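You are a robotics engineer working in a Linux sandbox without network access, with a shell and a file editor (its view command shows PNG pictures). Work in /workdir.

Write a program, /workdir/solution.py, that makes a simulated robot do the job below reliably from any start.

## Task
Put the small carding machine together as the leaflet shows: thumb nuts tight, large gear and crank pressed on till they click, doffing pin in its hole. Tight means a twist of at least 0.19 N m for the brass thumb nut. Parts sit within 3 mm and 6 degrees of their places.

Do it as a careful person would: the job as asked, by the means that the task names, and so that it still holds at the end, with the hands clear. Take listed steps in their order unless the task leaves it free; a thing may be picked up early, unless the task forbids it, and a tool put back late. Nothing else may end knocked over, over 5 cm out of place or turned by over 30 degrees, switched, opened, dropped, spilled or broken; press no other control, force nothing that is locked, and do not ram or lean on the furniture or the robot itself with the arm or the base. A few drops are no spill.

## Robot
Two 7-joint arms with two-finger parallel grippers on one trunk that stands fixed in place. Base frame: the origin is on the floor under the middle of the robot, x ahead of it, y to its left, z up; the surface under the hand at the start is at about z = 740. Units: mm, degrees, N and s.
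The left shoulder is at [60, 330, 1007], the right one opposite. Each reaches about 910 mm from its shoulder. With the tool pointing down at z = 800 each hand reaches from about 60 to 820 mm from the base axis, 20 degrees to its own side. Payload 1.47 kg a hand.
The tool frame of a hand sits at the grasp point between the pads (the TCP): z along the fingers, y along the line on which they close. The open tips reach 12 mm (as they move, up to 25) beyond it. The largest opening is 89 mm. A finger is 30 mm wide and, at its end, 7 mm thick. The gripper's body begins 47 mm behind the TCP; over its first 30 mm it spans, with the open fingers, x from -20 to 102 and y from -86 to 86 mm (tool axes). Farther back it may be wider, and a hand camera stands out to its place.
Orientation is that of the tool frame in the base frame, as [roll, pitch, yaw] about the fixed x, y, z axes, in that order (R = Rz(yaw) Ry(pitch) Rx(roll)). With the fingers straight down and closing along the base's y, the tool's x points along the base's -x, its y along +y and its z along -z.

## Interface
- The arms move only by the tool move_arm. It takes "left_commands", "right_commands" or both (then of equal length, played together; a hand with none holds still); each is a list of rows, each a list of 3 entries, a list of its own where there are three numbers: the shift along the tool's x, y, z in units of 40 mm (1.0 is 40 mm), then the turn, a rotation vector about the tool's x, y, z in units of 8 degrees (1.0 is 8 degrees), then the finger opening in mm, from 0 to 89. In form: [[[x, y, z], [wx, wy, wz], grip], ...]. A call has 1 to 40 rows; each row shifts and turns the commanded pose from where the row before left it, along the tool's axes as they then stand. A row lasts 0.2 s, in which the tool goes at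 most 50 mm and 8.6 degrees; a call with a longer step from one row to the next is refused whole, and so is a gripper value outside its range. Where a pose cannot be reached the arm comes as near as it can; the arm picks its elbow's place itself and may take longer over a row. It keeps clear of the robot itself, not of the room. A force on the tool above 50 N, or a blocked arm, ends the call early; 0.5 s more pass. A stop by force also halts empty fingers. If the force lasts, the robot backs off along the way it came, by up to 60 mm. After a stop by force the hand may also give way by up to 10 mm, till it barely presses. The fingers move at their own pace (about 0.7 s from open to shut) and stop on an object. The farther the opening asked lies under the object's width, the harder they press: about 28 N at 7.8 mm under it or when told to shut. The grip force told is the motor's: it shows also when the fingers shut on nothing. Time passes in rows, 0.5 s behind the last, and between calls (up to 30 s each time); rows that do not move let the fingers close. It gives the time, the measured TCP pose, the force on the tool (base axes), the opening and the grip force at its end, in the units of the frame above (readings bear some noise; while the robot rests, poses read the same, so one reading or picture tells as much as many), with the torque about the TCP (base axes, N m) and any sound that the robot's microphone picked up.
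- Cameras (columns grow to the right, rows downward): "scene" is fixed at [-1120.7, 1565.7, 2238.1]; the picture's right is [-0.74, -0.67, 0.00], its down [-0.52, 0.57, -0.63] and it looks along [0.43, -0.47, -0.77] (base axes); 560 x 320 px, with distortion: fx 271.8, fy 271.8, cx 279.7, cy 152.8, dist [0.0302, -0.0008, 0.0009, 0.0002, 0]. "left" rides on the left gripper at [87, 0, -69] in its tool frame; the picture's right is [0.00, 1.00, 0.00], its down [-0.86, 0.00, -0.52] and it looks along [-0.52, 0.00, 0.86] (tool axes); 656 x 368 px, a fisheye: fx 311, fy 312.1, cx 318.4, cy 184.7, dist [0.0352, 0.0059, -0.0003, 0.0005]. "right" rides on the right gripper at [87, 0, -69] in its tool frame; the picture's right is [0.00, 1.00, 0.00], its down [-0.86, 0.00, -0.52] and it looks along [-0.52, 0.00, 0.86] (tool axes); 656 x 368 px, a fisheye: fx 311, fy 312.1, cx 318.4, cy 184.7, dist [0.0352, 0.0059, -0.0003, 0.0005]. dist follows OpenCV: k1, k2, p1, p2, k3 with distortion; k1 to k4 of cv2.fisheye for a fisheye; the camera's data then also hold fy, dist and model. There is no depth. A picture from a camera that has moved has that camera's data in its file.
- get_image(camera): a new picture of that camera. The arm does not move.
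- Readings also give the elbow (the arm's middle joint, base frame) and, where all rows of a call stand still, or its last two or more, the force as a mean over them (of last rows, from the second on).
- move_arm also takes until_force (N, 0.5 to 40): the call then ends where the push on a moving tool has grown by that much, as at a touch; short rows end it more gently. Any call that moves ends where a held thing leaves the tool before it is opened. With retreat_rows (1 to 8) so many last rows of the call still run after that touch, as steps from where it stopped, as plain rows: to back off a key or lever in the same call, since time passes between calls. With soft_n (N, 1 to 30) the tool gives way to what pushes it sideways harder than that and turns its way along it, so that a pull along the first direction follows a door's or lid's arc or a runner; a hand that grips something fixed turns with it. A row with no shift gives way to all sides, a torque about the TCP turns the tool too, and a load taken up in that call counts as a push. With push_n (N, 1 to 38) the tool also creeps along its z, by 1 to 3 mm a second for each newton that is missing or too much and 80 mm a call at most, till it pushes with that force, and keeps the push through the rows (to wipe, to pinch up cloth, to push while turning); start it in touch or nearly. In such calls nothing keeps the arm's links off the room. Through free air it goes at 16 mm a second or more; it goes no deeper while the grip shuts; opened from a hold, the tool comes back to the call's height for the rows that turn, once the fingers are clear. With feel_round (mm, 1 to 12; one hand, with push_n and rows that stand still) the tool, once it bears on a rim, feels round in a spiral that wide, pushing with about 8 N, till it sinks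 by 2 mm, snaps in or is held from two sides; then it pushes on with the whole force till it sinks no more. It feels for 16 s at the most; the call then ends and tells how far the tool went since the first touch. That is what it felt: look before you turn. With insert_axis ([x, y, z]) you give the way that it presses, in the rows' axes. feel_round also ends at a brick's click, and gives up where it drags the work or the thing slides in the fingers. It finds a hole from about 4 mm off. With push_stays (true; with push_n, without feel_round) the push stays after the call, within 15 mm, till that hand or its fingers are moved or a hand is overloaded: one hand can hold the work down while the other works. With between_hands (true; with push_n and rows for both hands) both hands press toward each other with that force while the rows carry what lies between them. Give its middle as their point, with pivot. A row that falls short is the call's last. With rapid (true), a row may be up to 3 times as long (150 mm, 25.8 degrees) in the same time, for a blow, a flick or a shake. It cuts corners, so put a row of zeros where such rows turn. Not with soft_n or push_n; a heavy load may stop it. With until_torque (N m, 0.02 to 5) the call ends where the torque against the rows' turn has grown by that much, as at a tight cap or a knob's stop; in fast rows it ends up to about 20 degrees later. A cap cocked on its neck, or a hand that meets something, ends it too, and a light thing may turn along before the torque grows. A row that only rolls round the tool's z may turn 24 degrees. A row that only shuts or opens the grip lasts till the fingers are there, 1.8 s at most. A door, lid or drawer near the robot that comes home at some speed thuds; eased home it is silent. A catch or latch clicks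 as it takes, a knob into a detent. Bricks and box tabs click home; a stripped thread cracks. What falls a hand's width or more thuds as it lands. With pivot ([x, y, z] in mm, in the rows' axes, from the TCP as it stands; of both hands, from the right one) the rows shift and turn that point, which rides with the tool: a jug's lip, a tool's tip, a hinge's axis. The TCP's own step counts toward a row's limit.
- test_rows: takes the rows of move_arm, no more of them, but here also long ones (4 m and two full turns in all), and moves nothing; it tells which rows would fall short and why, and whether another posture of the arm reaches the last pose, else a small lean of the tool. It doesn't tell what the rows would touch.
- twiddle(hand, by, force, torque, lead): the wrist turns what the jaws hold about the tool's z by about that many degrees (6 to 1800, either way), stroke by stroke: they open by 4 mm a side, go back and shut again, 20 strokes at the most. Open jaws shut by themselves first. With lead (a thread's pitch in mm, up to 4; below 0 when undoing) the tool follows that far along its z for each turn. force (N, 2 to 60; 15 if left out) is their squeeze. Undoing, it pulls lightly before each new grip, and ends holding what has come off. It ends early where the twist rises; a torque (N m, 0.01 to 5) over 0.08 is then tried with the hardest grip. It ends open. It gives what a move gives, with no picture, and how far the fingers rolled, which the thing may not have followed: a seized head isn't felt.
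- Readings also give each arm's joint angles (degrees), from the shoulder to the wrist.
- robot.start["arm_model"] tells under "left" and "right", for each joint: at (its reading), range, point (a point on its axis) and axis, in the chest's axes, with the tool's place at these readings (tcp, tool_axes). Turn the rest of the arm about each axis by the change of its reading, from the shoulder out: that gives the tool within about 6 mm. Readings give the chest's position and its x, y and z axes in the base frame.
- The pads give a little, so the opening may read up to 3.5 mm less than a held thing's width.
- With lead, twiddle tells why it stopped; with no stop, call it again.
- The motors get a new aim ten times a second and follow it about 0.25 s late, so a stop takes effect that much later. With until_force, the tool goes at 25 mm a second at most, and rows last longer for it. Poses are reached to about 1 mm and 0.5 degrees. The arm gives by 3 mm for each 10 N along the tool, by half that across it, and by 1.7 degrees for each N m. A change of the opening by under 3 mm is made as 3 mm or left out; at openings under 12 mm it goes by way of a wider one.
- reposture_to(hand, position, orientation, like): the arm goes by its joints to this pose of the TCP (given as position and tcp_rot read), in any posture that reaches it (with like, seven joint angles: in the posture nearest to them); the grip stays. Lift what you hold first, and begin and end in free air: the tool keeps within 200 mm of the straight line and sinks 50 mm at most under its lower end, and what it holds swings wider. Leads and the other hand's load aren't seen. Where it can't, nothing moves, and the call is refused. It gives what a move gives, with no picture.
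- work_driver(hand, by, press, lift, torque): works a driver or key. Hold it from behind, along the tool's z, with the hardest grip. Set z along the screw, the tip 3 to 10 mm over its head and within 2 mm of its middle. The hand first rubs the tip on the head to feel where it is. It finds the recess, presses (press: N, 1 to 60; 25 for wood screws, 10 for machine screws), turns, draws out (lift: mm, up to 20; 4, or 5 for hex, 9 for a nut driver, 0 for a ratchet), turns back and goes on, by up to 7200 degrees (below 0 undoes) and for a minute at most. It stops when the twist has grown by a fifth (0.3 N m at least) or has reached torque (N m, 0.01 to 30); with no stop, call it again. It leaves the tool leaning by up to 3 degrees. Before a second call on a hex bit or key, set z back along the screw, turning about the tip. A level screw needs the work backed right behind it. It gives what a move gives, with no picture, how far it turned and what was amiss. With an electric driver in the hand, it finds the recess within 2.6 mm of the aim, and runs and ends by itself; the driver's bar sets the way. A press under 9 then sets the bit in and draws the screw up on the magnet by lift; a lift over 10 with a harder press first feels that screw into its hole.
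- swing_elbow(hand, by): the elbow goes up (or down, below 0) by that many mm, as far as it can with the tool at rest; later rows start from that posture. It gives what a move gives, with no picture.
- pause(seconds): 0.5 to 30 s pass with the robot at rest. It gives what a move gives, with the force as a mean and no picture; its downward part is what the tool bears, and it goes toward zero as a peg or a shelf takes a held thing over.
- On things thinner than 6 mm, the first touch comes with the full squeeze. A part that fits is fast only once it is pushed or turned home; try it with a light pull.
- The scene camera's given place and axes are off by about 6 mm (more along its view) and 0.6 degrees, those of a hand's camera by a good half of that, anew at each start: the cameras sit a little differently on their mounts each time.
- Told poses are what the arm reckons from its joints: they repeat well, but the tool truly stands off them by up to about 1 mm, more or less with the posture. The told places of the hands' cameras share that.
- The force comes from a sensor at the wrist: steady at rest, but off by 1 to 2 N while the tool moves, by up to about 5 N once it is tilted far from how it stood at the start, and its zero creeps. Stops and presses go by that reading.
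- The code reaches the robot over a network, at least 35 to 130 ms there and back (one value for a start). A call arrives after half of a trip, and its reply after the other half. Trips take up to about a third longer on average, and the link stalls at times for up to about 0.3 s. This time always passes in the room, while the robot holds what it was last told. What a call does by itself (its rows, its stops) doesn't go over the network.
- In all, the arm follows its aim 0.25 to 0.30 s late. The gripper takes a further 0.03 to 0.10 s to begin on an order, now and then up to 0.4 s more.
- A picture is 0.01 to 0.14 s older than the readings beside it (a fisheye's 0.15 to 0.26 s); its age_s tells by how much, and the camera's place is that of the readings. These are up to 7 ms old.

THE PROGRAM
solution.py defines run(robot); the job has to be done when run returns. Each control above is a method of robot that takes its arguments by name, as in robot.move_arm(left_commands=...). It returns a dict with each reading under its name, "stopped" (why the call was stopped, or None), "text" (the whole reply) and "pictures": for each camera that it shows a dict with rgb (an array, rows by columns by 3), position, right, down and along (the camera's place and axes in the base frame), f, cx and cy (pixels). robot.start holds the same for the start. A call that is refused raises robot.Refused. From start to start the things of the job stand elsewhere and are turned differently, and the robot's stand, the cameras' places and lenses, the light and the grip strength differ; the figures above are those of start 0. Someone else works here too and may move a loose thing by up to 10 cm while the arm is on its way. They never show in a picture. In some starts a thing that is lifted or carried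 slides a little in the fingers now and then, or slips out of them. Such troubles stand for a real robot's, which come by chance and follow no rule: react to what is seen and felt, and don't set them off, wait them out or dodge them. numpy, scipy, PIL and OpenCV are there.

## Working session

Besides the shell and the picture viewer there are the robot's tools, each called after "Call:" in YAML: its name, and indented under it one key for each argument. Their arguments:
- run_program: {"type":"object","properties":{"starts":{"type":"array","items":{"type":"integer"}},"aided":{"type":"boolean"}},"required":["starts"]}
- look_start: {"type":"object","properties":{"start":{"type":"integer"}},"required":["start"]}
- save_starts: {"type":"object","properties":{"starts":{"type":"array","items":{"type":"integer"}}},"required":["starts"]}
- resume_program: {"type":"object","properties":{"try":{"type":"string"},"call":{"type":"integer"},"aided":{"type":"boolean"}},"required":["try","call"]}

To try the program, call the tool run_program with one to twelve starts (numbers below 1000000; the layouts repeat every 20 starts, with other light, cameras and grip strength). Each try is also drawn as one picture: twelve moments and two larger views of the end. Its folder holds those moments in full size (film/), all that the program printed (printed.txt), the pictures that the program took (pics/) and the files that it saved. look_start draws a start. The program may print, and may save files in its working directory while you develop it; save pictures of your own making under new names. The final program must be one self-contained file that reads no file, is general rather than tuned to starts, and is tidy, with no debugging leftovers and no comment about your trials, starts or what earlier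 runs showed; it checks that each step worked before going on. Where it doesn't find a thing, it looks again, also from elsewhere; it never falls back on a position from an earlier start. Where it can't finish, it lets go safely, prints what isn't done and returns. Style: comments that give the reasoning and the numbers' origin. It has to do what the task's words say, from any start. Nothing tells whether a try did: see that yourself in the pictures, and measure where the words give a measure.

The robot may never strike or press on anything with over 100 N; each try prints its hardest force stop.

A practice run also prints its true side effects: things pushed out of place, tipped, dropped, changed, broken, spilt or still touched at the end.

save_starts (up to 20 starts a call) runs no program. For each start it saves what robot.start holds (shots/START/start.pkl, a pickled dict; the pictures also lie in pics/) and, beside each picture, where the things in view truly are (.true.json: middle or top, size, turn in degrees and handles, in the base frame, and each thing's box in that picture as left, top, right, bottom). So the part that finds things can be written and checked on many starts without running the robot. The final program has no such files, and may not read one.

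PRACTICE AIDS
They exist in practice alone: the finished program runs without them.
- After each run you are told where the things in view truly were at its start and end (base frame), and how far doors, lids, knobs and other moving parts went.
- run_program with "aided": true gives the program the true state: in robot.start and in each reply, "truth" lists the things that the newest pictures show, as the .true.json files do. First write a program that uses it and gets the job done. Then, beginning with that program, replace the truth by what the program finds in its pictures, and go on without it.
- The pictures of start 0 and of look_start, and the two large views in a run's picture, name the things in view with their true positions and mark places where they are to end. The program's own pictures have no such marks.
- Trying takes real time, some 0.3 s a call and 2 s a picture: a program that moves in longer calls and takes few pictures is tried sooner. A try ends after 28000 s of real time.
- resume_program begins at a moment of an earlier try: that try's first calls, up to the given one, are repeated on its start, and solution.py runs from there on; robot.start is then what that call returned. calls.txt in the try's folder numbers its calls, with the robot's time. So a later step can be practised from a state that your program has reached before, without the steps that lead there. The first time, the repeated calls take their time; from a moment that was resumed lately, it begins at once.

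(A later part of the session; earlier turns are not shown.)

```bash
cd /workdir; cat src/50_arm* src/65_looking*
```

```text
# ----------------------------------------------------------------------------
# The arms.
# ----------------------------------------------------------------------------

# From robot.start["arm_model"]: the links' lengths and how far each is bent off its own axis,
# and the wrist joint's place behind the TCP and beside the tool's axis.
UPPER_ARM, UPPER_BEND, FOREARM, FOREARM_BEND = 297.7, np.radians(10.2), 351.2, np.radians(12.7)
HAND_LENGTH, WRIST_OFFSET = 247.0, 76.0

SINK_STEP = 15  # mm a row downward: a stop comes 0.25 s late, and the arm is as stiff as 3 N/mm
STAGE = 16  # degrees of a joint in one move by the joints; the tool then keeps within 6 mm of a straight line

Posture = collections.namedtuple("Posture", "joints elbow wrist reach")


class Trouble(Exception):
    """A step did not go as it should."""


class Arm:
    def __init__(self, robot, side):
        self.robot, self.side = robot, side
        self.outward = 1 if side == "left" else -1
        self.shoulder = np.array([60.0, 330.0 * self.outward, 1007.0])
        self.tint = None
        self.grip = 89.0
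        self.held = None  # the thing in the fingers,
        self.hold = None  # its pose in the tool frame,
        self.grasp = None  # how it was taken,
        self.origin = None  # where the tool was then,
        self.load = 0.0  # its weight,
        self.way_out = Z  # and the direction that frees it
        self.snapped = False  # whether it has been heard to click home
        self.read(robot.start)
        camera = robot.start["pictures"][side]
        axes = Rotation.from_matrix(np.transpose([camera["right"], camera["down"], camera["along"]])).as_matrix()
        self.mount = inverse(self.T) @ pose(camera["position"], axes)

    def read(self, reply):
        def reading(name):
            return reply[f"{self.side}_{name}"]
        self.T = pose(reading("position"), Rotation.from_euler("xyz", reading("tcp_rot"), degrees=True).as_matrix())
        self.force, self.torque = np.array(reading("ft_force")), np.array(reading("wrist_torque"))
        self.width, self.squeeze = reading("width"), reading("grip_force")
        self.joints = np.array(reading("joint angles"))
        self.snapped |= bool(re.search("heard.*(snap|click)", reply.get("text", "")))
        if self.held:
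            self.held.T = self.T @ self.hold
        return reply["stopped"]

    def posture(self, T):
        """The posture for a tool pose, or for an array of them, with the elbow upright over the line
        from shoulder to wrist. The wrist's offset depends on where the forearm comes from, hence
        the few rounds."""
        x, z, tcp = T[..., :3, 0], T[..., :3, 2], T[..., :3, 3]
        offset = unit(np.cross(z, np.cross(tcp - self.shoulder + 300 * Z * z[..., 2:], z)))
        for _ in range(5):
            wrist = tcp - HAND_LENGTH * z - WRIST_OFFSET * offset
            way = wrist - self.shoulder
            reach = np.linalg.norm(way, axis=-1)
            span, slope = np.clip(reach, 150, UPPER_ARM + FOREARM - 1), np.arccos(way[..., 2] / reach)
            upper = slope - np.arccos((span ** 2 + UPPER_ARM ** 2 - FOREARM ** 2) / (2 * span * UPPER_ARM))
            fore = slope + np.arccos((span ** 2 + FOREARM ** 2 - UPPER_ARM ** 2) / (2 * span * FOREARM)) + FOREARM_BEND
            out = unit(way * (1, 1, 0))
            upper_axis, fore_axis = (out * np.sin(a)[..., None] + Z * np.cos(a)[..., None] for a in (upper, fore))
            hinge = unit(np.cross(fore_axis, z))
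            offset = np.cross(z, hinge)
        q = np.stack([heading(out), np.degrees(upper - UPPER_BEND), 0 * upper, np.degrees(fore - upper + UPPER_BEND),
                      angle_about(fore_axis, np.cross(Z, out), hinge), angle_between(fore_axis, z),
                      angle_about(z, offset, x)], -1)
        q[..., ::2] *= -self.outward
        return Posture(q, self.shoulder + UPPER_ARM * upper_axis, wrist, reach)

    def axes_at(self, q):
        """The tool's orientation at these joint angles."""
        signed = np.where(np.arange(7) % 2, q, -self.outward * np.asarray(q)) + (0, 0, 0, 0, 0, 0, 180)
        return functools.reduce(np.matmul, map(turn, (Z, Y, Z, Y, Z, Y, Z), signed))[:3, :3]

    def path(self, A, B, step, spin):
        """Poses from A to B, at most step and spin apart. Large turns go the way round that the
        last joint allows."""
        distance, angle = gap(A, B)
        a, b = self.posture(np.array([A, B])).joints
        if abs(a[6] - b[6]) > 120 and (angle > 15 or distance > 30):
            half = pose((A[:3, 3] + B[:3, 3]) / 2, self.axes_at((a + b) / 2))
            return self.path(A, half, step, spin) + self.path(half, B, step, spin)
        count = 1 + int(max(distance / step, angle / spin, (A[2, 3] - B[2, 3]) / SINK_STEP))
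        return [between(A, B, (k + 1) / count) for k in range(count)]

    def rows_through(self, poses):
        steps = [inverse(A) @ B for A, B in zip([self.T, *poses], poses)]
        return [[(D[:3, 3] / 40).tolist(), (rotation_vector(D) / 8).tolist(), self.grip] for D in steps]

    def still(self, count=1):
        return [[[0, 0, 0], [0, 0, 0], self.grip]] * count

    def play(self, rows, **options):
        """Run the rows; gives the reason if they were stopped."""
        for first in range(0, len(rows), 40):
            stopped = self.read(self.robot.move_arm(**{f"{self.side}_commands": rows[first:first + 40]}, **options))
            if stopped:
                return stopped
        return None

    def move(self, goal, step, spin=8, **options):
        """The last row is one of rest."""
        return self.play(self.rows_through(self.path(self.T, goal, step, spin) + [goal]), **options)

    def check_move(self, stopped):
        if stopped:
            raise Trouble(f"the {self.side} arm did not get through: {stopped}")
        if self.held:
            self.check_grip()

    def go(self, goal, step=45, spin=8, **options):
        """A short move through free air. Rows add up small errors, so it may need a second go."""
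        self.check_move(self.move(goal, step, spin, **options))
        if 2 < gap(self.T, goal)[0] < 15:
            self.check_move(self.move(goal, step, spin, **options))
        self.check_move(np.greater(gap(self.T, goal), (4, 3)).any() and "out of reach")

    def reposture(self, T, joints=None):
        """Go to T by the joints, so as to arrive with these angles, or else with the elbow upright."""
        angles = Rotation.from_matrix(T[:3, :3]).as_euler("xyz", degrees=True)
        joints = self.posture(T).joints if joints is None else joints
        self.check_move(self.read(self.robot.reposture_to(
            hand=self.side, position=T[:3, 3].tolist(), orientation=angles.tolist(), like=joints.tolist())))

    def stages(self, goal, twist):
        """Poses on the way to the goal, each with joint angles that bring the elbow nearer to upright. From
        one to the next, the last joint turns by up to twist."""
        poses = self.path(self.T, goal, 15, 4)
        upright = self.posture(np.array([self.T, *poses])).joints
        joints = upright + np.linspace(1, 0, len(upright))[:, None] * wrap(self.joints - upright[0])
        done = np.cumsum((np.abs(np.diff(joints, axis=0)) / np.r_[[STAGE] * 6, twist]).max(1))
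        ends = np.searchsorted(done, np.linspace(0, done[-1], int(done[-1]) + 2)[1:-1])
        return [(poses[k], joints[k + 1]) for k in sorted({*ends, len(poses) - 1})]

    def travel(self, goals, pace=1, **options):
        """A long move through free air. In rows the arm lets its elbow wander, as far as to the wall, so
        they serve only for straight up and down, or in short stages for a slower pace."""
        for goal in goals:
            start, end = self.posture(np.array([self.T, goal])).joints
            if np.abs(end - start)[::2].max() < 8:
                self.go(goal, 45 * pace, 8 * pace, **options)
                continue
            for T, joints in self.stages(goal, 180 if pace == 1 else 45):
                if pace < 1:
                    self.check_move(self.move(T, 45 * pace, 8 * pace, **options))
                try:
                    self.reposture(T, joints)
                except self.robot.Refused:
                    self.go(T, 45 * pace, 8 * pace, **options)
            if goal is goals[-1]:
                self.jaws(self.grip)

    def back_off(self, by):
        """After a push the arm's aim lies some way beyond its pose, so the first go may fall short."""
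        goal = moved(self.T, by)
        self.move(goal, 12)
        if gap(self.T, goal)[0] > 2:
            self.go(goal, 12)

    def creep(self, goal, force=4, step=3):
        """Move gently till the goal or a touch; tells whether it touched."""
        return bool(self.move(goal, step, 2, until_force=force))

    @property
    def empty(self):
        """Whether the fingers have closed past what they took. The pads give by up to 3.5 mm."""
        return self.width < max((1 - self.grasp.give) * self.grasp.width - 3.5, 1)

    def check_grip(self):
        if self.empty:
            raise Trouble(f"the {self.held.kind.name} has left the fingers")

    def jaws(self, width):
        self.grip = float(np.clip(width, 0, 89))
        self.play(self.still(2))

    def rest(self):
        """Let the tool come to rest, as a picture is up to 0.26 s older than the readings."""
        self.read(self.robot.pause(seconds=0.5))

    def look(self):
        data = self.robot.get_image(camera=self.side)["pictures"][self.side]
        return Picture(data, self.T, self.width, self.mount, self.tint)

    def limbs(self, tools):
        """Points along the forearm and the hand, for an array of tool poses."""
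        _, elbow, wrist, _ = self.posture(tools)
        share = np.linspace(0, 1, 6)[:, None, None]
        return np.concatenate([elbow + share * (wrist - elbow), tools[:, :3, 3] - share * HAND_LENGTH * tools[:, :3, 2]])

    def easy_yaw(self, point):
        """The yaw of a hand that points down at this point with its last joint in the middle."""
        return heading(self.shoulder - point)
# ----------------------------------------------------------------------------
# Looking: the survey, and closer looks at single things.
# ----------------------------------------------------------------------------

# Views of the left hand, as (x, y, yaw); the right one's are their mirror images. They look from all
# sides, which a camera's calibration needs. Those of a tray are from its middle.
OVERVIEW, OVERVIEW_Z = [(380, 250, 45), (480, 130, 90), (620, 240, 180), (480, 330, 270), (380, 300, 315)], 1130
TRAY_VIEWS = [(-30, 40, 270), (50, 0, 180), (-30, -70, 90), (-70, -20, 40)]
WIDE_HEIGHT, CLOSE_HEIGHT = 210, 70  # of the tool over what is looked at: all of the frame, or one part
TABLE_CORNERS = np.array([(150, -900), (1000, 900)])
GEAR_TRAY = {"drum", "roller", "small gear", "large gear", "crank"}  # packed in the right tray
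LIKELY = 0.75  # the share of a kind's sure worth from which a thing is taken to be there


class Inspector(Bench):
    def visit(self, arm, goal, by_feel=False):
        goals, tight = self.route(arm, goal)
        if by_feel or tight:
            arm.travel(goals, 0.5, until_force=9)
        else:
            heavy = arm.held and arm.load > 2  # near the limit of the pads' friction
            arm.travel(goals, 0.6 if heavy else 1)

    def park(self, arm):
        """High up over its own side, where the other arm can pass below."""
        spot = down(300, 380 * arm.outward, 1250, 180)
        if gap(arm.T, spot)[0] > 10:
            self.visit(arm, spot)

    def engage(self, arm):
        self.park(self.arms[self.arms[0] is arm])

    def view(self, arm, *where):
        self.visit(arm, self.viewpoint(arm, *where))
        return arm.look()

    def views(self, arm, point, height, turns, thing=None):
        """Pictures of a point, with the hand turned by so much from its easiest yaw; the nearest first."""
        easy, pictures = arm.easy_yaw(point), []
        for angle in turns[::-1 if wrap(heading(-arm.T[:3, 0]) - easy) > 0 else 1]:
            pictures.append(self.view(arm, point, easy + angle, height, thing, [picture.eye for picture in pictures]))
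        return pictures

    def overview(self, arm):
        pictures = []
        for x, y, yaw in OVERVIEW:
            arm.reposture(down(x, y * arm.outward, OVERVIEW_Z, yaw * arm.outward))
            arm.rest()
            pictures.append(arm.look())
        arm.reposture(down(360, 330 * arm.outward, OVERVIEW_Z, 180))
        arm.tint = table_tint(pictures)
        for picture in pictures:
            picture.tint = arm.tint
        return pictures

    def survey(self):
        """Find the trays, the frame and the room, calibrate the cameras on them, and find the parts."""
        for arm in self.arms:
            arm.reposture(down(400, 300 * arm.outward, OVERVIEW_Z, 180))
        shots = {arm: self.overview(arm) for arm in self.arms}
        overview = sum(shots.values(), [])
        trays = sorted(search(KINDS["tray"], 2, overview, *TABLE_CORNERS, []), key=lambda tray: -tray.T[1, 3])
        if len(trays) < 2:
            raise Trouble("the trays were not found")
        for arm, tray in zip(self.arms, trays):
            arm.mount = calibrate(shots[arm], [tray], [], 1)
        frames = search(KINDS["frame"], 1, overview, *TABLE_CORNERS, trays)
        if not frames:
            raise Trouble("the frame was not found")
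        self.frame, self.trays, self.things = frames[0], trays, frames + trays
        self.room = Room(overview, self.things)
        for arm, tray in zip(self.arms, trays):
            self.engage(arm)
            shots[arm] += [self.view(arm, self.frame.T[:3, 3], 270 * arm.outward, 270)] + self.tray_views(arm, tray)
            for searches in 1, 0:
                arm.mount = calibrate(shots[arm], [tray, self.frame], self.things, searches)
            self.frame_known_to = arm
        self.find_parts(shots)

    def tray_views(self, arm, tray):
        return [self.view(arm, tray.T[:3, 3] + (x, y * arm.outward, 0), yaw * arm.outward, WIDE_HEIGHT)
                for x, y, yaw in TRAY_VIEWS]

    def find_parts(self, shots):
        """Find all loose parts anew in each arm's pictures: round the tray they were packed in, else anywhere."""
        self.things = [thing for thing in self.things if thing.seat is not None or thing in (self.frame, *self.trays)]
        for everywhere in False, True:
            for name, kind in KINDS.items():
                count = kind.count - sum(thing.kind is kind for thing in self.things)
                if count:
                    side = name in GEAR_TRAY
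                    pictures, middle = shots[self.arms[side]], self.trays[side].T[:2, 3]
                    where = (sum(shots.values(), []), self.room.low, self.room.high) if everywhere else (
                        pictures, middle - 260, middle + 260)
                    self.things += [thing for thing in search(kind, count, *where, self.things)
                                    if thing.worth > LIKELY * kind.sure]

    def survey_again(self, kind):
        """Look everywhere once more, for want of a thing of this kind."""
        shots = {}
        for arm, tray in zip(self.arms, self.trays):
            self.engage(arm)
            self.visit(arm, down(400, 300 * arm.outward, OVERVIEW_Z, 180))
            shots[arm] = (self.overview(arm) + self.views(arm, self.frame.T[:3, 3], WIDE_HEIGHT, (-85, 85))
                          + self.tray_views(arm, tray))
        self.fit_frame(self.arms[1], shots[self.arms[1]])
        self.find_parts(shots)
        if not self.loose(kind.name):
            self.things += [thing for thing in ransack(kind, sum(shots.values(), []), self.room.low, self.room.high, self.things)
                            if thing.worth > LIKELY * kind.sure]
        for thing in self.loose(kind.name):
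            thing.upset = True

    def fit_frame(self, arm, pictures):
        """Fit the frame where it was; else search it round there, and at last allow for its lying on
        something. What is built in hides part of it, and so tells its two ends apart. Tells whether it was found."""
        def fit_from(T, slack):
            self.move_frame(T)
            for _ in range(2):
                self.move_frame(fit(FRAME, frame.T, pictures, np.array(slack), others=others))
            return worth(frame.kind, frame.T, pictures, others), frame.T

        frame, others, before, flat = self.frame, self.others(self.frame), self.frame.T, (5, 5, 0, 0, 0, 2)
        best = fit_from(before, flat)
        guessed = candidates(frame.kind, np.eye(4), pictures, before[:2, 3] - 150, before[:2, 3] + 150, self.trays, [0])
        for _ in range(30):
            if best[0] < frame.kind.sure + 0.04 and (guess := next(guessed, None)):
                best = max(best, fit_from(guess.T, flat), key=lambda pair: pair[0])
        frame.worth, T = best if best[0] > frame.kind.sure else fit_from(best[1], (5, 5, 6, 2, 2, 2))
        found = frame.worth > frame.kind.sure
        self.move_frame(T if found else before)
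        self.frame_known_to = arm if found else None
        return found

    def sight_frame(self, arm):
        """The arms' told poses differ by up to 2 mm, so each finds the frame for itself. Opposite
        views cancel what error is left in the camera's place."""
        if self.frame_known_to is not arm:
            self.engage(arm)
            pictures = self.views(arm, self.frame.T[:3, 3], WIDE_HEIGHT, (-85, 85))
            if not self.fit_frame(arm, pictures) and not self.fit_frame(
                    arm, pictures + self.views(arm, self.frame.T[:3, 3], 330, (-110, 0, 110))):
                raise Trouble("the frame was not found")

    def refit(self, thing, pictures, around=0):
        """Fit a loose thing where it was; if that is in doubt, search it so far round there. Tells
        whether it was found."""
        def plain():
            return any(best.worth > kind.sure and angle_between(best.T[2, :3], kind.rests[0][2, :3]) < 15 for best in found)

        kind, others, middle = thing.kind, self.others(thing), thing.middle[:2]
        T = settle(kind, thing.T, pictures, others)
        found = [Thing(kind.shape, T, kind, worth(kind, T, pictures, others))]
        if around:
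            where = pictures, middle - around, middle + around, others
            found *= possible(found[0], others)
            if not plain():
                found = search(kind, 1, *where, found)
            if thing.upset or not plain():
                found = ransack(kind, *where, found)
        if not found or found[0].worth < LIKELY * kind.sure:
            return False
        thing.T, thing.worth = kind.levelled(found[0].T), found[0].worth
        return True

    def look_round(self, arm, thing):
        """Seek a thing that has been moved or has fallen; tells whether it was found."""
        self.sight_frame(arm)
        thing.upset = True
        return self.refit(thing, self.views(arm, thing.middle * (1, 1, 0) + TABLE * Z, WIDE_HEIGHT, (-100, 0, 100)), 170)

    def examine(self, arm, thing):
        """Close pictures that show a thing where it is now known to lie; none if it is gone."""
        for _ in range(2):
            middle = thing.middle
            pictures = self.views(arm, middle, CLOSE_HEIGHT + thing.top - middle[2] + 0.3 * thing.shape.radius, (-35, 35), thing)
            if self.refit(thing, pictures, 30):
                return pictures
            if not self.look_round(arm, thing):
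                break
        return None
```

```bash
cd /workdir; cat src/10_geo* src/40_room*; cat tmp/p.py tmp/w.py tmp/t1.py dev/ed.py dev/par.sh
```

```text
import collections
import contextlib
import copy
import functools
import itertools
import re

import cv2
import numpy as np
from scipy import ndimage
from scipy.spatial.transform import Rotation

# ----------------------------------------------------------------------------
# Poses are 4 x 4 matrices in mm; angles are in degrees.
# ----------------------------------------------------------------------------

X, Y, Z = np.eye(3)
TABLE = 740.0


def pose(place=(0, 0, 0), axes=None):
    T = np.eye(4)
    T[:3, 3] = place
    if axes is not None:
        T[:3, :3] = axes
    return T


def shift(x=0.0, y=0.0, z=0.0):
    return pose((x, y, z))


def turn(axis, angle):
    return pose(axes=cv2.Rodrigues(np.radians(angle) * np.asarray(axis, float))[0])


def inverse(T):
    return pose(-T[:3, :3].T @ T[:3, 3], T[:3, :3].T)


def apply(T, points):
    return np.asarray(points, float) @ T[:3, :3].T + T[:3, 3]


def apply_each(poses, points):
    return points @ poses[:, :3, :3].transpose(0, 2, 1) + poses[:, None, :3, 3]


def unit(v):
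    v = np.asarray(v, float)
    return v / (np.linalg.norm(v, axis=-1, keepdims=True) + 1e-12)


def dot(a, b):
    return (a * b).sum(-1)


def moved(T, by):
    """T displaced by a vector in the base frame."""
    return pose(by) @ T


def nudge(x):
    """The pose of a shift x[:3] and a rotation vector x[3:]."""
    return pose(x[:3], cv2.Rodrigues(np.radians(np.asarray(x[3:6], float)))[0])


def rotation_vector(T):
    return Rotation.from_matrix(T[:3, :3]).as_rotvec(degrees=True)


def gap(A, B):
    """Distance and angle between two poses."""
    return np.linalg.norm(A[:3, 3] - B[:3, 3]), np.linalg.norm(rotation_vector(inverse(A) @ B))


def angle_between(a, b):
    return np.degrees(np.arccos(np.clip(dot(unit(a), unit(b)), -1, 1)))


def angle_about(axis, a, b):
    """The turn about axis that takes a to b."""
    return np.degrees(np.arctan2(dot(np.cross(a, b), axis), dot(a, b) - dot(a, axis) * dot(b, axis)))


def between(A, B, share):
    return pose(A[:3, 3] + (B - A)[:3, 3] * share, (A @ turn(rotation_vector(inverse(A) @ B), share))[:3, :3])


def heading(v):
    return np.degrees(np.arctan2(v[..., 1], v[..., 0]))


def wrap(angle):
    return (angle + 180) % 360 - 180


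def swing(a, b):
    """The smallest turn that takes direction a to direction b."""
    axis = np.cross(a, b)
    if np.linalg.norm(axis) < 1e-9:
        axis = np.cross(a, X if abs(unit(a)[0]) < 0.9 else Y)
    return turn(unit(axis), angle_between(a, b))


def standing(x, y, z, yaw=0.0):
    return shift(x, y, z) @ turn(Z, yaw)


DOWN = turn(Y, 180)


def down(x, y, z, yaw=0.0):
    """A tool pose with the fingers down, closing along y turned by yaw; the camera looks along yaw."""
    return standing(x, y, z, yaw) @ DOWN


# ----------------------------------------------------------------------------
# The room: the table, the walls or shelves beside it, and the leaflet at its back.
# ----------------------------------------------------------------------------

class Room:
    LEAFLET_LEAN, LEAFLET_TOP = 0.4, TABLE + 285  # to be safe: it leans back by 0.58 and is 265 high

    def __init__(self, pictures, things):
        grid = plan_grid((150, -950), (1150, 950), 5, TABLE)
        bare = cv2.morphologyEx(np.uint8(bare_table(pictures, grid) > 0.5), cv2.MORPH_OPEN, np.ones((4, 4)))
        _, labels, stats, _ = cv2.connectedComponentsWithStats(bare)
        bare = (bare > 0) & (stats[labels, cv2.CC_STAT_AREA] > 600)
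        self.low, self.high = grid[bare].min(0)[:2], grid[bare].max(0)[:2]

        # The leaflet is the largest patch that is neither bare nor near the trays or the frame.
        points = grid.reshape(-1, 3)
        unknown = ~bare.ravel() & (self.inset(points) > 10)
        for thing in things:
            unknown &= thing.shape.distance(apply(inverse(thing.T), points)) > 15
        unknown = cv2.morphologyEx(np.uint8(unknown).reshape(bare.shape), cv2.MORPH_OPEN, np.ones((9, 9)))
        count, labels, stats, _ = cv2.connectedComponentsWithStats(unknown)
        leaflet = labels == 1 + np.argmax(stats[1:, cv2.CC_STAT_AREA]) if count > 1 else unknown > 0
        # Its foot, as an x for each y, widened by 20 mm to either side.
        self.ys = grid[0, :, 1]
        self.foot = cv2.erode(np.float32(np.where(leaflet, grid[..., 0], 2000).min(0)), np.ones((9, 1))).ravel()

    def inset(self, points):
        """How far within the table's edges points lie."""
        return np.minimum(points[..., :2] - self.low, self.high - points[..., :2]).min(-1)

    def before_leaflet(self, points):
        foot = np.interp(points[..., 1], self.ys, self.foot) + self.LEAFLET_LEAN * (points[..., 2] - TABLE)
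        return np.maximum(foot - points[..., 0], points[..., 2] - self.LEAFLET_TOP)

    def space(self, points):
        """How far points keep from the leaflet and from the walls, which may stand right at the table's sides."""
        y = points[..., 1]
        return np.minimum(np.minimum(y - self.low[1], self.high[1] - y), self.before_leaflet(points))
exec(open('dev/lib.py').read())
import time,types
def bench(i,place=True):
    st=pickle.load(open(f'shots/{i}/start.pkl','rb')); b=Assembler(types.SimpleNamespace(start=st)); c=pickle.load(open(f'tmp/full{i}.pkl','rb'))
    for a in b.arms: a.T=down(300,380*a.outward,1250,180)
    b.things=[Thing(KINDS[k].shape,KINDS[k].levelled(T),KINDS[k],w) for k,T,w in c['things']]; b.frame=b.things[0]; b.trays=b.things[1:3]
    b.room=Room.__new__(Room); b.room.__dict__.update(c['room'])
    if place: b.frame.T=b.frame_place()
    return b
if __name__=='__main__' and len(sys.argv)>1:
  for i in map(int,sys.argv[1:]):
    b=bench(i,False); out=[]; t0=time.time()
    G=b.frame_place(); out.append(f'{b.frame.T[:2,3].round()} {heading(b.frame.T[:3,0]):.0f}>{G[:2,3].round()} {heading(G[:3,0]):.0f}')
    if not np.less(gap(G,b.frame.T),(15,6)).all():
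        try: b.plan_carry(G)
        except Trouble: out.append('NOCARRY')
    b.frame.T=G
    for seat in SEATS:
        plans=[(b.plan_direct(t,seat),t) for t in b.loose(seat.name)]
        (m,c),t=min(plans,key=lambda p:p[0][1])
        for k in range(3):
            t1=time.time(); m,c=b.plan_next(t,seat)
            if m and m.grasp.final: out.append(f'{seat.name[:2]}{m.arm.side[0]}{c:.0f}' if c>4.5 or k or (m.arm.side=='right')!=(seat.name[:2] in 'drrosmlacr') else '.'); break
            out.append(f'{seat.name[:2].upper()}[t{angle_between(t.T[2,:3],t.kind.rests[0][2,:3]):.0f}'+(f' {m.arm.side[0]}{c:.0f} {tilt_of(t.T@m.grasp.T):.0f}>{tilt_of(m.goal@m.grasp.put):.0f} {m.goal[0,3]:.0f},{m.goal[1,3]:.0f}' if m else ' NONE')+f' {time.time()-t1:.0f}s]')
            if not m: break
            t.T=m.goal
        t.seat=seat.T; b.move_frame(b.frame.T)
    print(i,' '.join(out).replace('. ','.'),round(time.time()-t0),flush=True)
# whole job without robot: all routes, viewpoints, brace
import sys; A=sys.argv[1:]; sys.argv=sys.argv[:1]
exec(open('tmp/p.py').read().split("if __name__")[0])
PARK=lambda a:down(300,380*a.outward,1250,180)
class Fake:
    def __init__(s,eye): s.eye=eye
def dry(i):
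    b=bench(i,False); out=[]; t0=time.time(); tt=[0,0]
    G=b.frame_place(); b.frame.T=G
    def visit(arm,goal,by_feel=False):
        t1=time.time(); goals,tight=b.route(arm,goal); tt[0]+=time.time()-t1; tt[1]+=1
        if tight: out.append('TIGHT')
        put(arm,goal)
    def put(arm,T):
        arm.T=T; arm.width=arm.grasp.width if arm.held else arm.grip
        if arm.held: arm.held.T=T@arm.hold
    b.visit=visit
    for a in b.arms:
        a.look=lambda a=a:Fake((a.T@a.mount)[:3,3]); a.creep=lambda goal,*k,a=a:(put(a,goal),k[0]==3)[1]
    def sight(arm):
        if b.frame_known_to is not arm:
            b.engage(arm); b.views(arm,b.frame.T[:3,3],WIDE_HEIGHT,(-85,85)); b.frame_known_to=arm
    for seat in SEATS:
      b.tried=[]
      try:
        for k in range(4):
            t,arm=b.choose(seat); sight(arm); m,c=b.plan_next(t,seat); m=m or b.plan_rescue(t); arm=m.arm; sight(arm)
            mid=t.middle; b.views(arm,mid,CLOSE_HEIGHT+t.top-mid[2]+0.3*t.shape.radius,(-35,35),t)
            arm.grip=m.opening; T=t.T@m.grasp.T; visit(arm,T@shift(0,0,-STANDOFF))
            arm.held,arm.grasp,arm.hold=t,m.grasp,inverse(m.grasp.T if m.grasp.square is None else m.grasp.square); put(arm,moved(T,35*Z))
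            way=b.frame.T[:3,:3]@seat.way
            if m.grasp.final and seat.way[1]:
                b.brace(seat)
                if not b.bracing: out.append('UNBRACED')
                else: put(b.arms[0],moved(b.arms[0].T,11*b.frame.T[:3,1]))
            visit(arm,moved(m.goal@m.grasp.put,way*(seat.lead-seat.stop+HOVER) if m.grasp.final else 35*Z))
            arm.held=None; arm.grip=release_width(m.grasp); put(arm,m.goal@m.grasp.put@shift(0,0,-STANDOFF)); t.T=m.goal
            if m.grasp.final: out.append(f'{seat.name[:2]}{arm.side[0]}{c:.0f}' if c>4.5 or k else '.'); break
            out.append(f'{seat.name[:2].upper()}{arm.side[0]}{c:.0f}')
        t.seat=pose(-seat.way*seat.stop)@inverse(b.frame.T)@m.goal; b.move_frame(b.frame.T)
        if b.bracing:
            b.bracing=False; put(b.arms[0],moved(b.arms[0].T,60*Z+6*b.frame.T[:3,1])); b.park(b.arms[0]); b.frame_known_to=None
        sight(arm); b.views(arm,t.middle,CLOSE_HEIGHT+0.5*t.shape.radius+20,(-35,35),t)
      except (Trouble,AttributeError) as e:
        out.append(f'FAIL[{seat.name} {e} held={bool(arm.held)}]'); arm.held=None; t.seat=seat.T; b.move_frame(b.frame.T); b.bracing=False
        for a in b.arms: put(a,PARK(a))
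    print(i,' '.join(out).replace('. ','.'),round(time.time()-t0),'s; routes',tt[1],round(tt[0]),'s',flush=True)
for i in map(int,A): dry(i)
exec(open('dev/lib.py').read())
np.set_printoptions(precision=1,suppress=True,linewidth=200)
S=stream('028_start165'); P=[topic(S[p]) for p in (109,110,111)]
th=[Thing(KINDS[n].shape,T,KINDS[n]) for n,T,s in S[111]['things']]; tray=th[1]
nut=min((t for t in th if t.kind.name=='nut'),key=lambda t:t.T[0,3])
T=pose([297.7,359.5,785],Rotation.from_euler('xyz',[-159.9,-5.2,158.4],degrees=True).as_matrix())
for d in (0,6,12): print(d,[round(clearance(hand_shape(32),T@shift(0,0,d),[o],30),1) for o in (tray,nut)])
U=fit(TRAY,tray.T,P,np.array([5,5,0,0,0,2]),others=th[:1]+th[2:]); print(tray.T[:3,3],heading(tray.T[:3,0]),U[:3,3],heading(U[:3,0]))
print(TRAY.boxes)
for d in (0,6,12): print(d,round(clearance(hand_shape(32),T@shift(0,0,d),[Thing(TRAY,U)],30),1))
sheet([overlay(p,[(TRAY,tray.T),(hand_shape(32,whole=False),T)],crop=(200,60,260,260),size=400) for p in P],'tmp/a.png',3)
def sub(f,a,b,n=1):
    f='/workdir/'+(f if '/' in f else __import__('glob').glob(f'/workdir/src/{f}*')[0][9:]); s=open(f).read(); assert s.count(a)>=1,(f,a); assert n==0 or s.count(a)==n,(f,a,s.count(a)); open(f,'w').write(s.replace(a,b))
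def cut(f,a,b,new):
    """replace from the start of a up to (not including) b"""
    f=__import__('glob').glob(f'/workdir/src/{f}*')[0]; s=open(f).read(); i=s.index(a); j=s.index(b,i+1) if b else len(s); open(f,'w').write(s[:i]+new+s[j:])
#!/bin/bash
# par.sh script : runs it on the 20 layouts, two at a time
export OMP_NUM_THREADS=1 OPENBLAS_NUM_THREADS=1
python3 $1 0 1 2 3 4 5 6 7 8 9 > tmp/o1 2>&1 & python3 $1 10 11 12 13 14 15 16 17 18 19 > tmp/o2 2>&1; wait; cat tmp/o1 tmp/o2
```

```bash
cd /workdir; grep -n "def possible" -A22 src/35_search.py; grep -n "floors\|\.skin" src/3*.py | head -30; grep -n "allows(" src/*.py tmp/*.py dev/*.py | head -20
```

```text
115:def possible(thing, others):
116-    """Whether a thing can be where it seems: not in the air (the chocks under drum and roller, which
117-    have no shapes here, hold them less than 9 mm up), a post or pin not upright without a hole, and in
118-    no other thing, but for loose ones so small that it would have pushed them aside."""
119-    holders = [other for other in others if other.shape in (RACK, RAIL)]
120-    if thing.shape in (POST, PIN) and abs(thing.T[2, 2]) > 0.98 and clearance(thing.shape, thing.T, holders) > 2:
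121-        return False
122-    height = min(apply(thing.T, thing.shape.skin)[:, 2].min() - TABLE, clearance(thing.shape, thing.T, others))
123-    return height < 9 and not any(overlaps(thing, other) for other in others
124-                                  if other.seat is not None or other.shape.radius > 0.5 * thing.shape.radius)
125-
126-
127-def search(kind, count, pictures, low, high, others, known=()):
128-    """So many things of a kind, as far as there are any between the corners low and high: those
129-    that the pictures bear out best and that lie neither in each other nor in the others. The known
130-    ones compete too."""
131-    def preference(thing):
132-        # A plain underside matches the outline as well as the top does, so it has to win clearly.
133-        return thing.worth * (1.15 if angle_between(thing.T[2, :3], kind.rests[0][2, :3]) < 60 else 1)
134-
135-    pool, found = list(known), list(known)
136-    for rest in kind.rests:
137-        things = candidates(kind, rest, pictures, low, high, others, kind.floors)
src/35_search.py:25:def guesses(kind, rest, pictures, low, high, others, floors):
src/35_search.py:29:    heights = apply(rest, kind.painted.skin)[:, 2]
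src/35_search.py:32:    for floor in TABLE + np.array(floors):
src/35_search.py:61:        points = apply(T, kind.painted.skin[::1 + len(kind.painted.skin) // 300])
src/35_search.py:87:    if min(apply(found, kind.shape.skin)[:, 2].min() - TABLE, clearance(kind.shape, found, trays, 0)) < -2:
src/35_search.py:100:def candidates(kind, rest, pictures, low, high, others, floors):
src/35_search.py:103:    for T in guesses(kind, rest, pictures, low, high, others, floors):
src/35_search.py:112:            or np.mean(other.shape.distance(apply(inverse(other.T) @ thing.T, thing.shape.skin[::5])) < 1) > 0.45)
src/35_search.py:122:    height = min(apply(thing.T, thing.shape.skin)[:, 2].min() - TABLE, clearance(thing.shape, thing.T, others))
src/35_search.py:137:        things = candidates(kind, rest, pictures, low, high, others, kind.floors)
src/60_bench.py:95:    def allows(self, posture, lax=0):
src/60_bench.py:110:        return np.where(self.allows(posture), cost / 20, NEVER)
src/60_bench.py:159:                if self.allows(postures, 1 + tight).all() and smooth(postures) and all(fits(T, tight) for T in poses):
src/70_job.py:246:            if not self.allows(arm.posture(tool(0)), 1) or self.hand_room(
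tmp/e14.py:80:        """Whether the arm can take a pose, or each of an array of them.''','''    def allows(self, posture, lax=0):
tmp/e14.py:84:sub('60','self.reaches(arm, T), cost','self.allows(posture), cost')
tmp/e14.py:85:sub('60','self.reaches(arm, np.array(poses), 1 + tight)','self.allows(arm.posture(np.array(poses)), 1 + tight)')
tmp/e14.py:86:sub('70','self.reaches(arm, tool(0), 1)','self.allows(arm.posture(tool(0)), 1)')
tmp/e15.py:7:sub('60','''                if self.allows(arm.posture(np.array(poses)), 1 + tight).all() and all(fits(T, tight) for T in poses):''',
tmp/e15.py:9:                if self.allows(postures, 1 + tight).all() and smooth(postures) and all(fits(T, tight) for T in poses):''')
```

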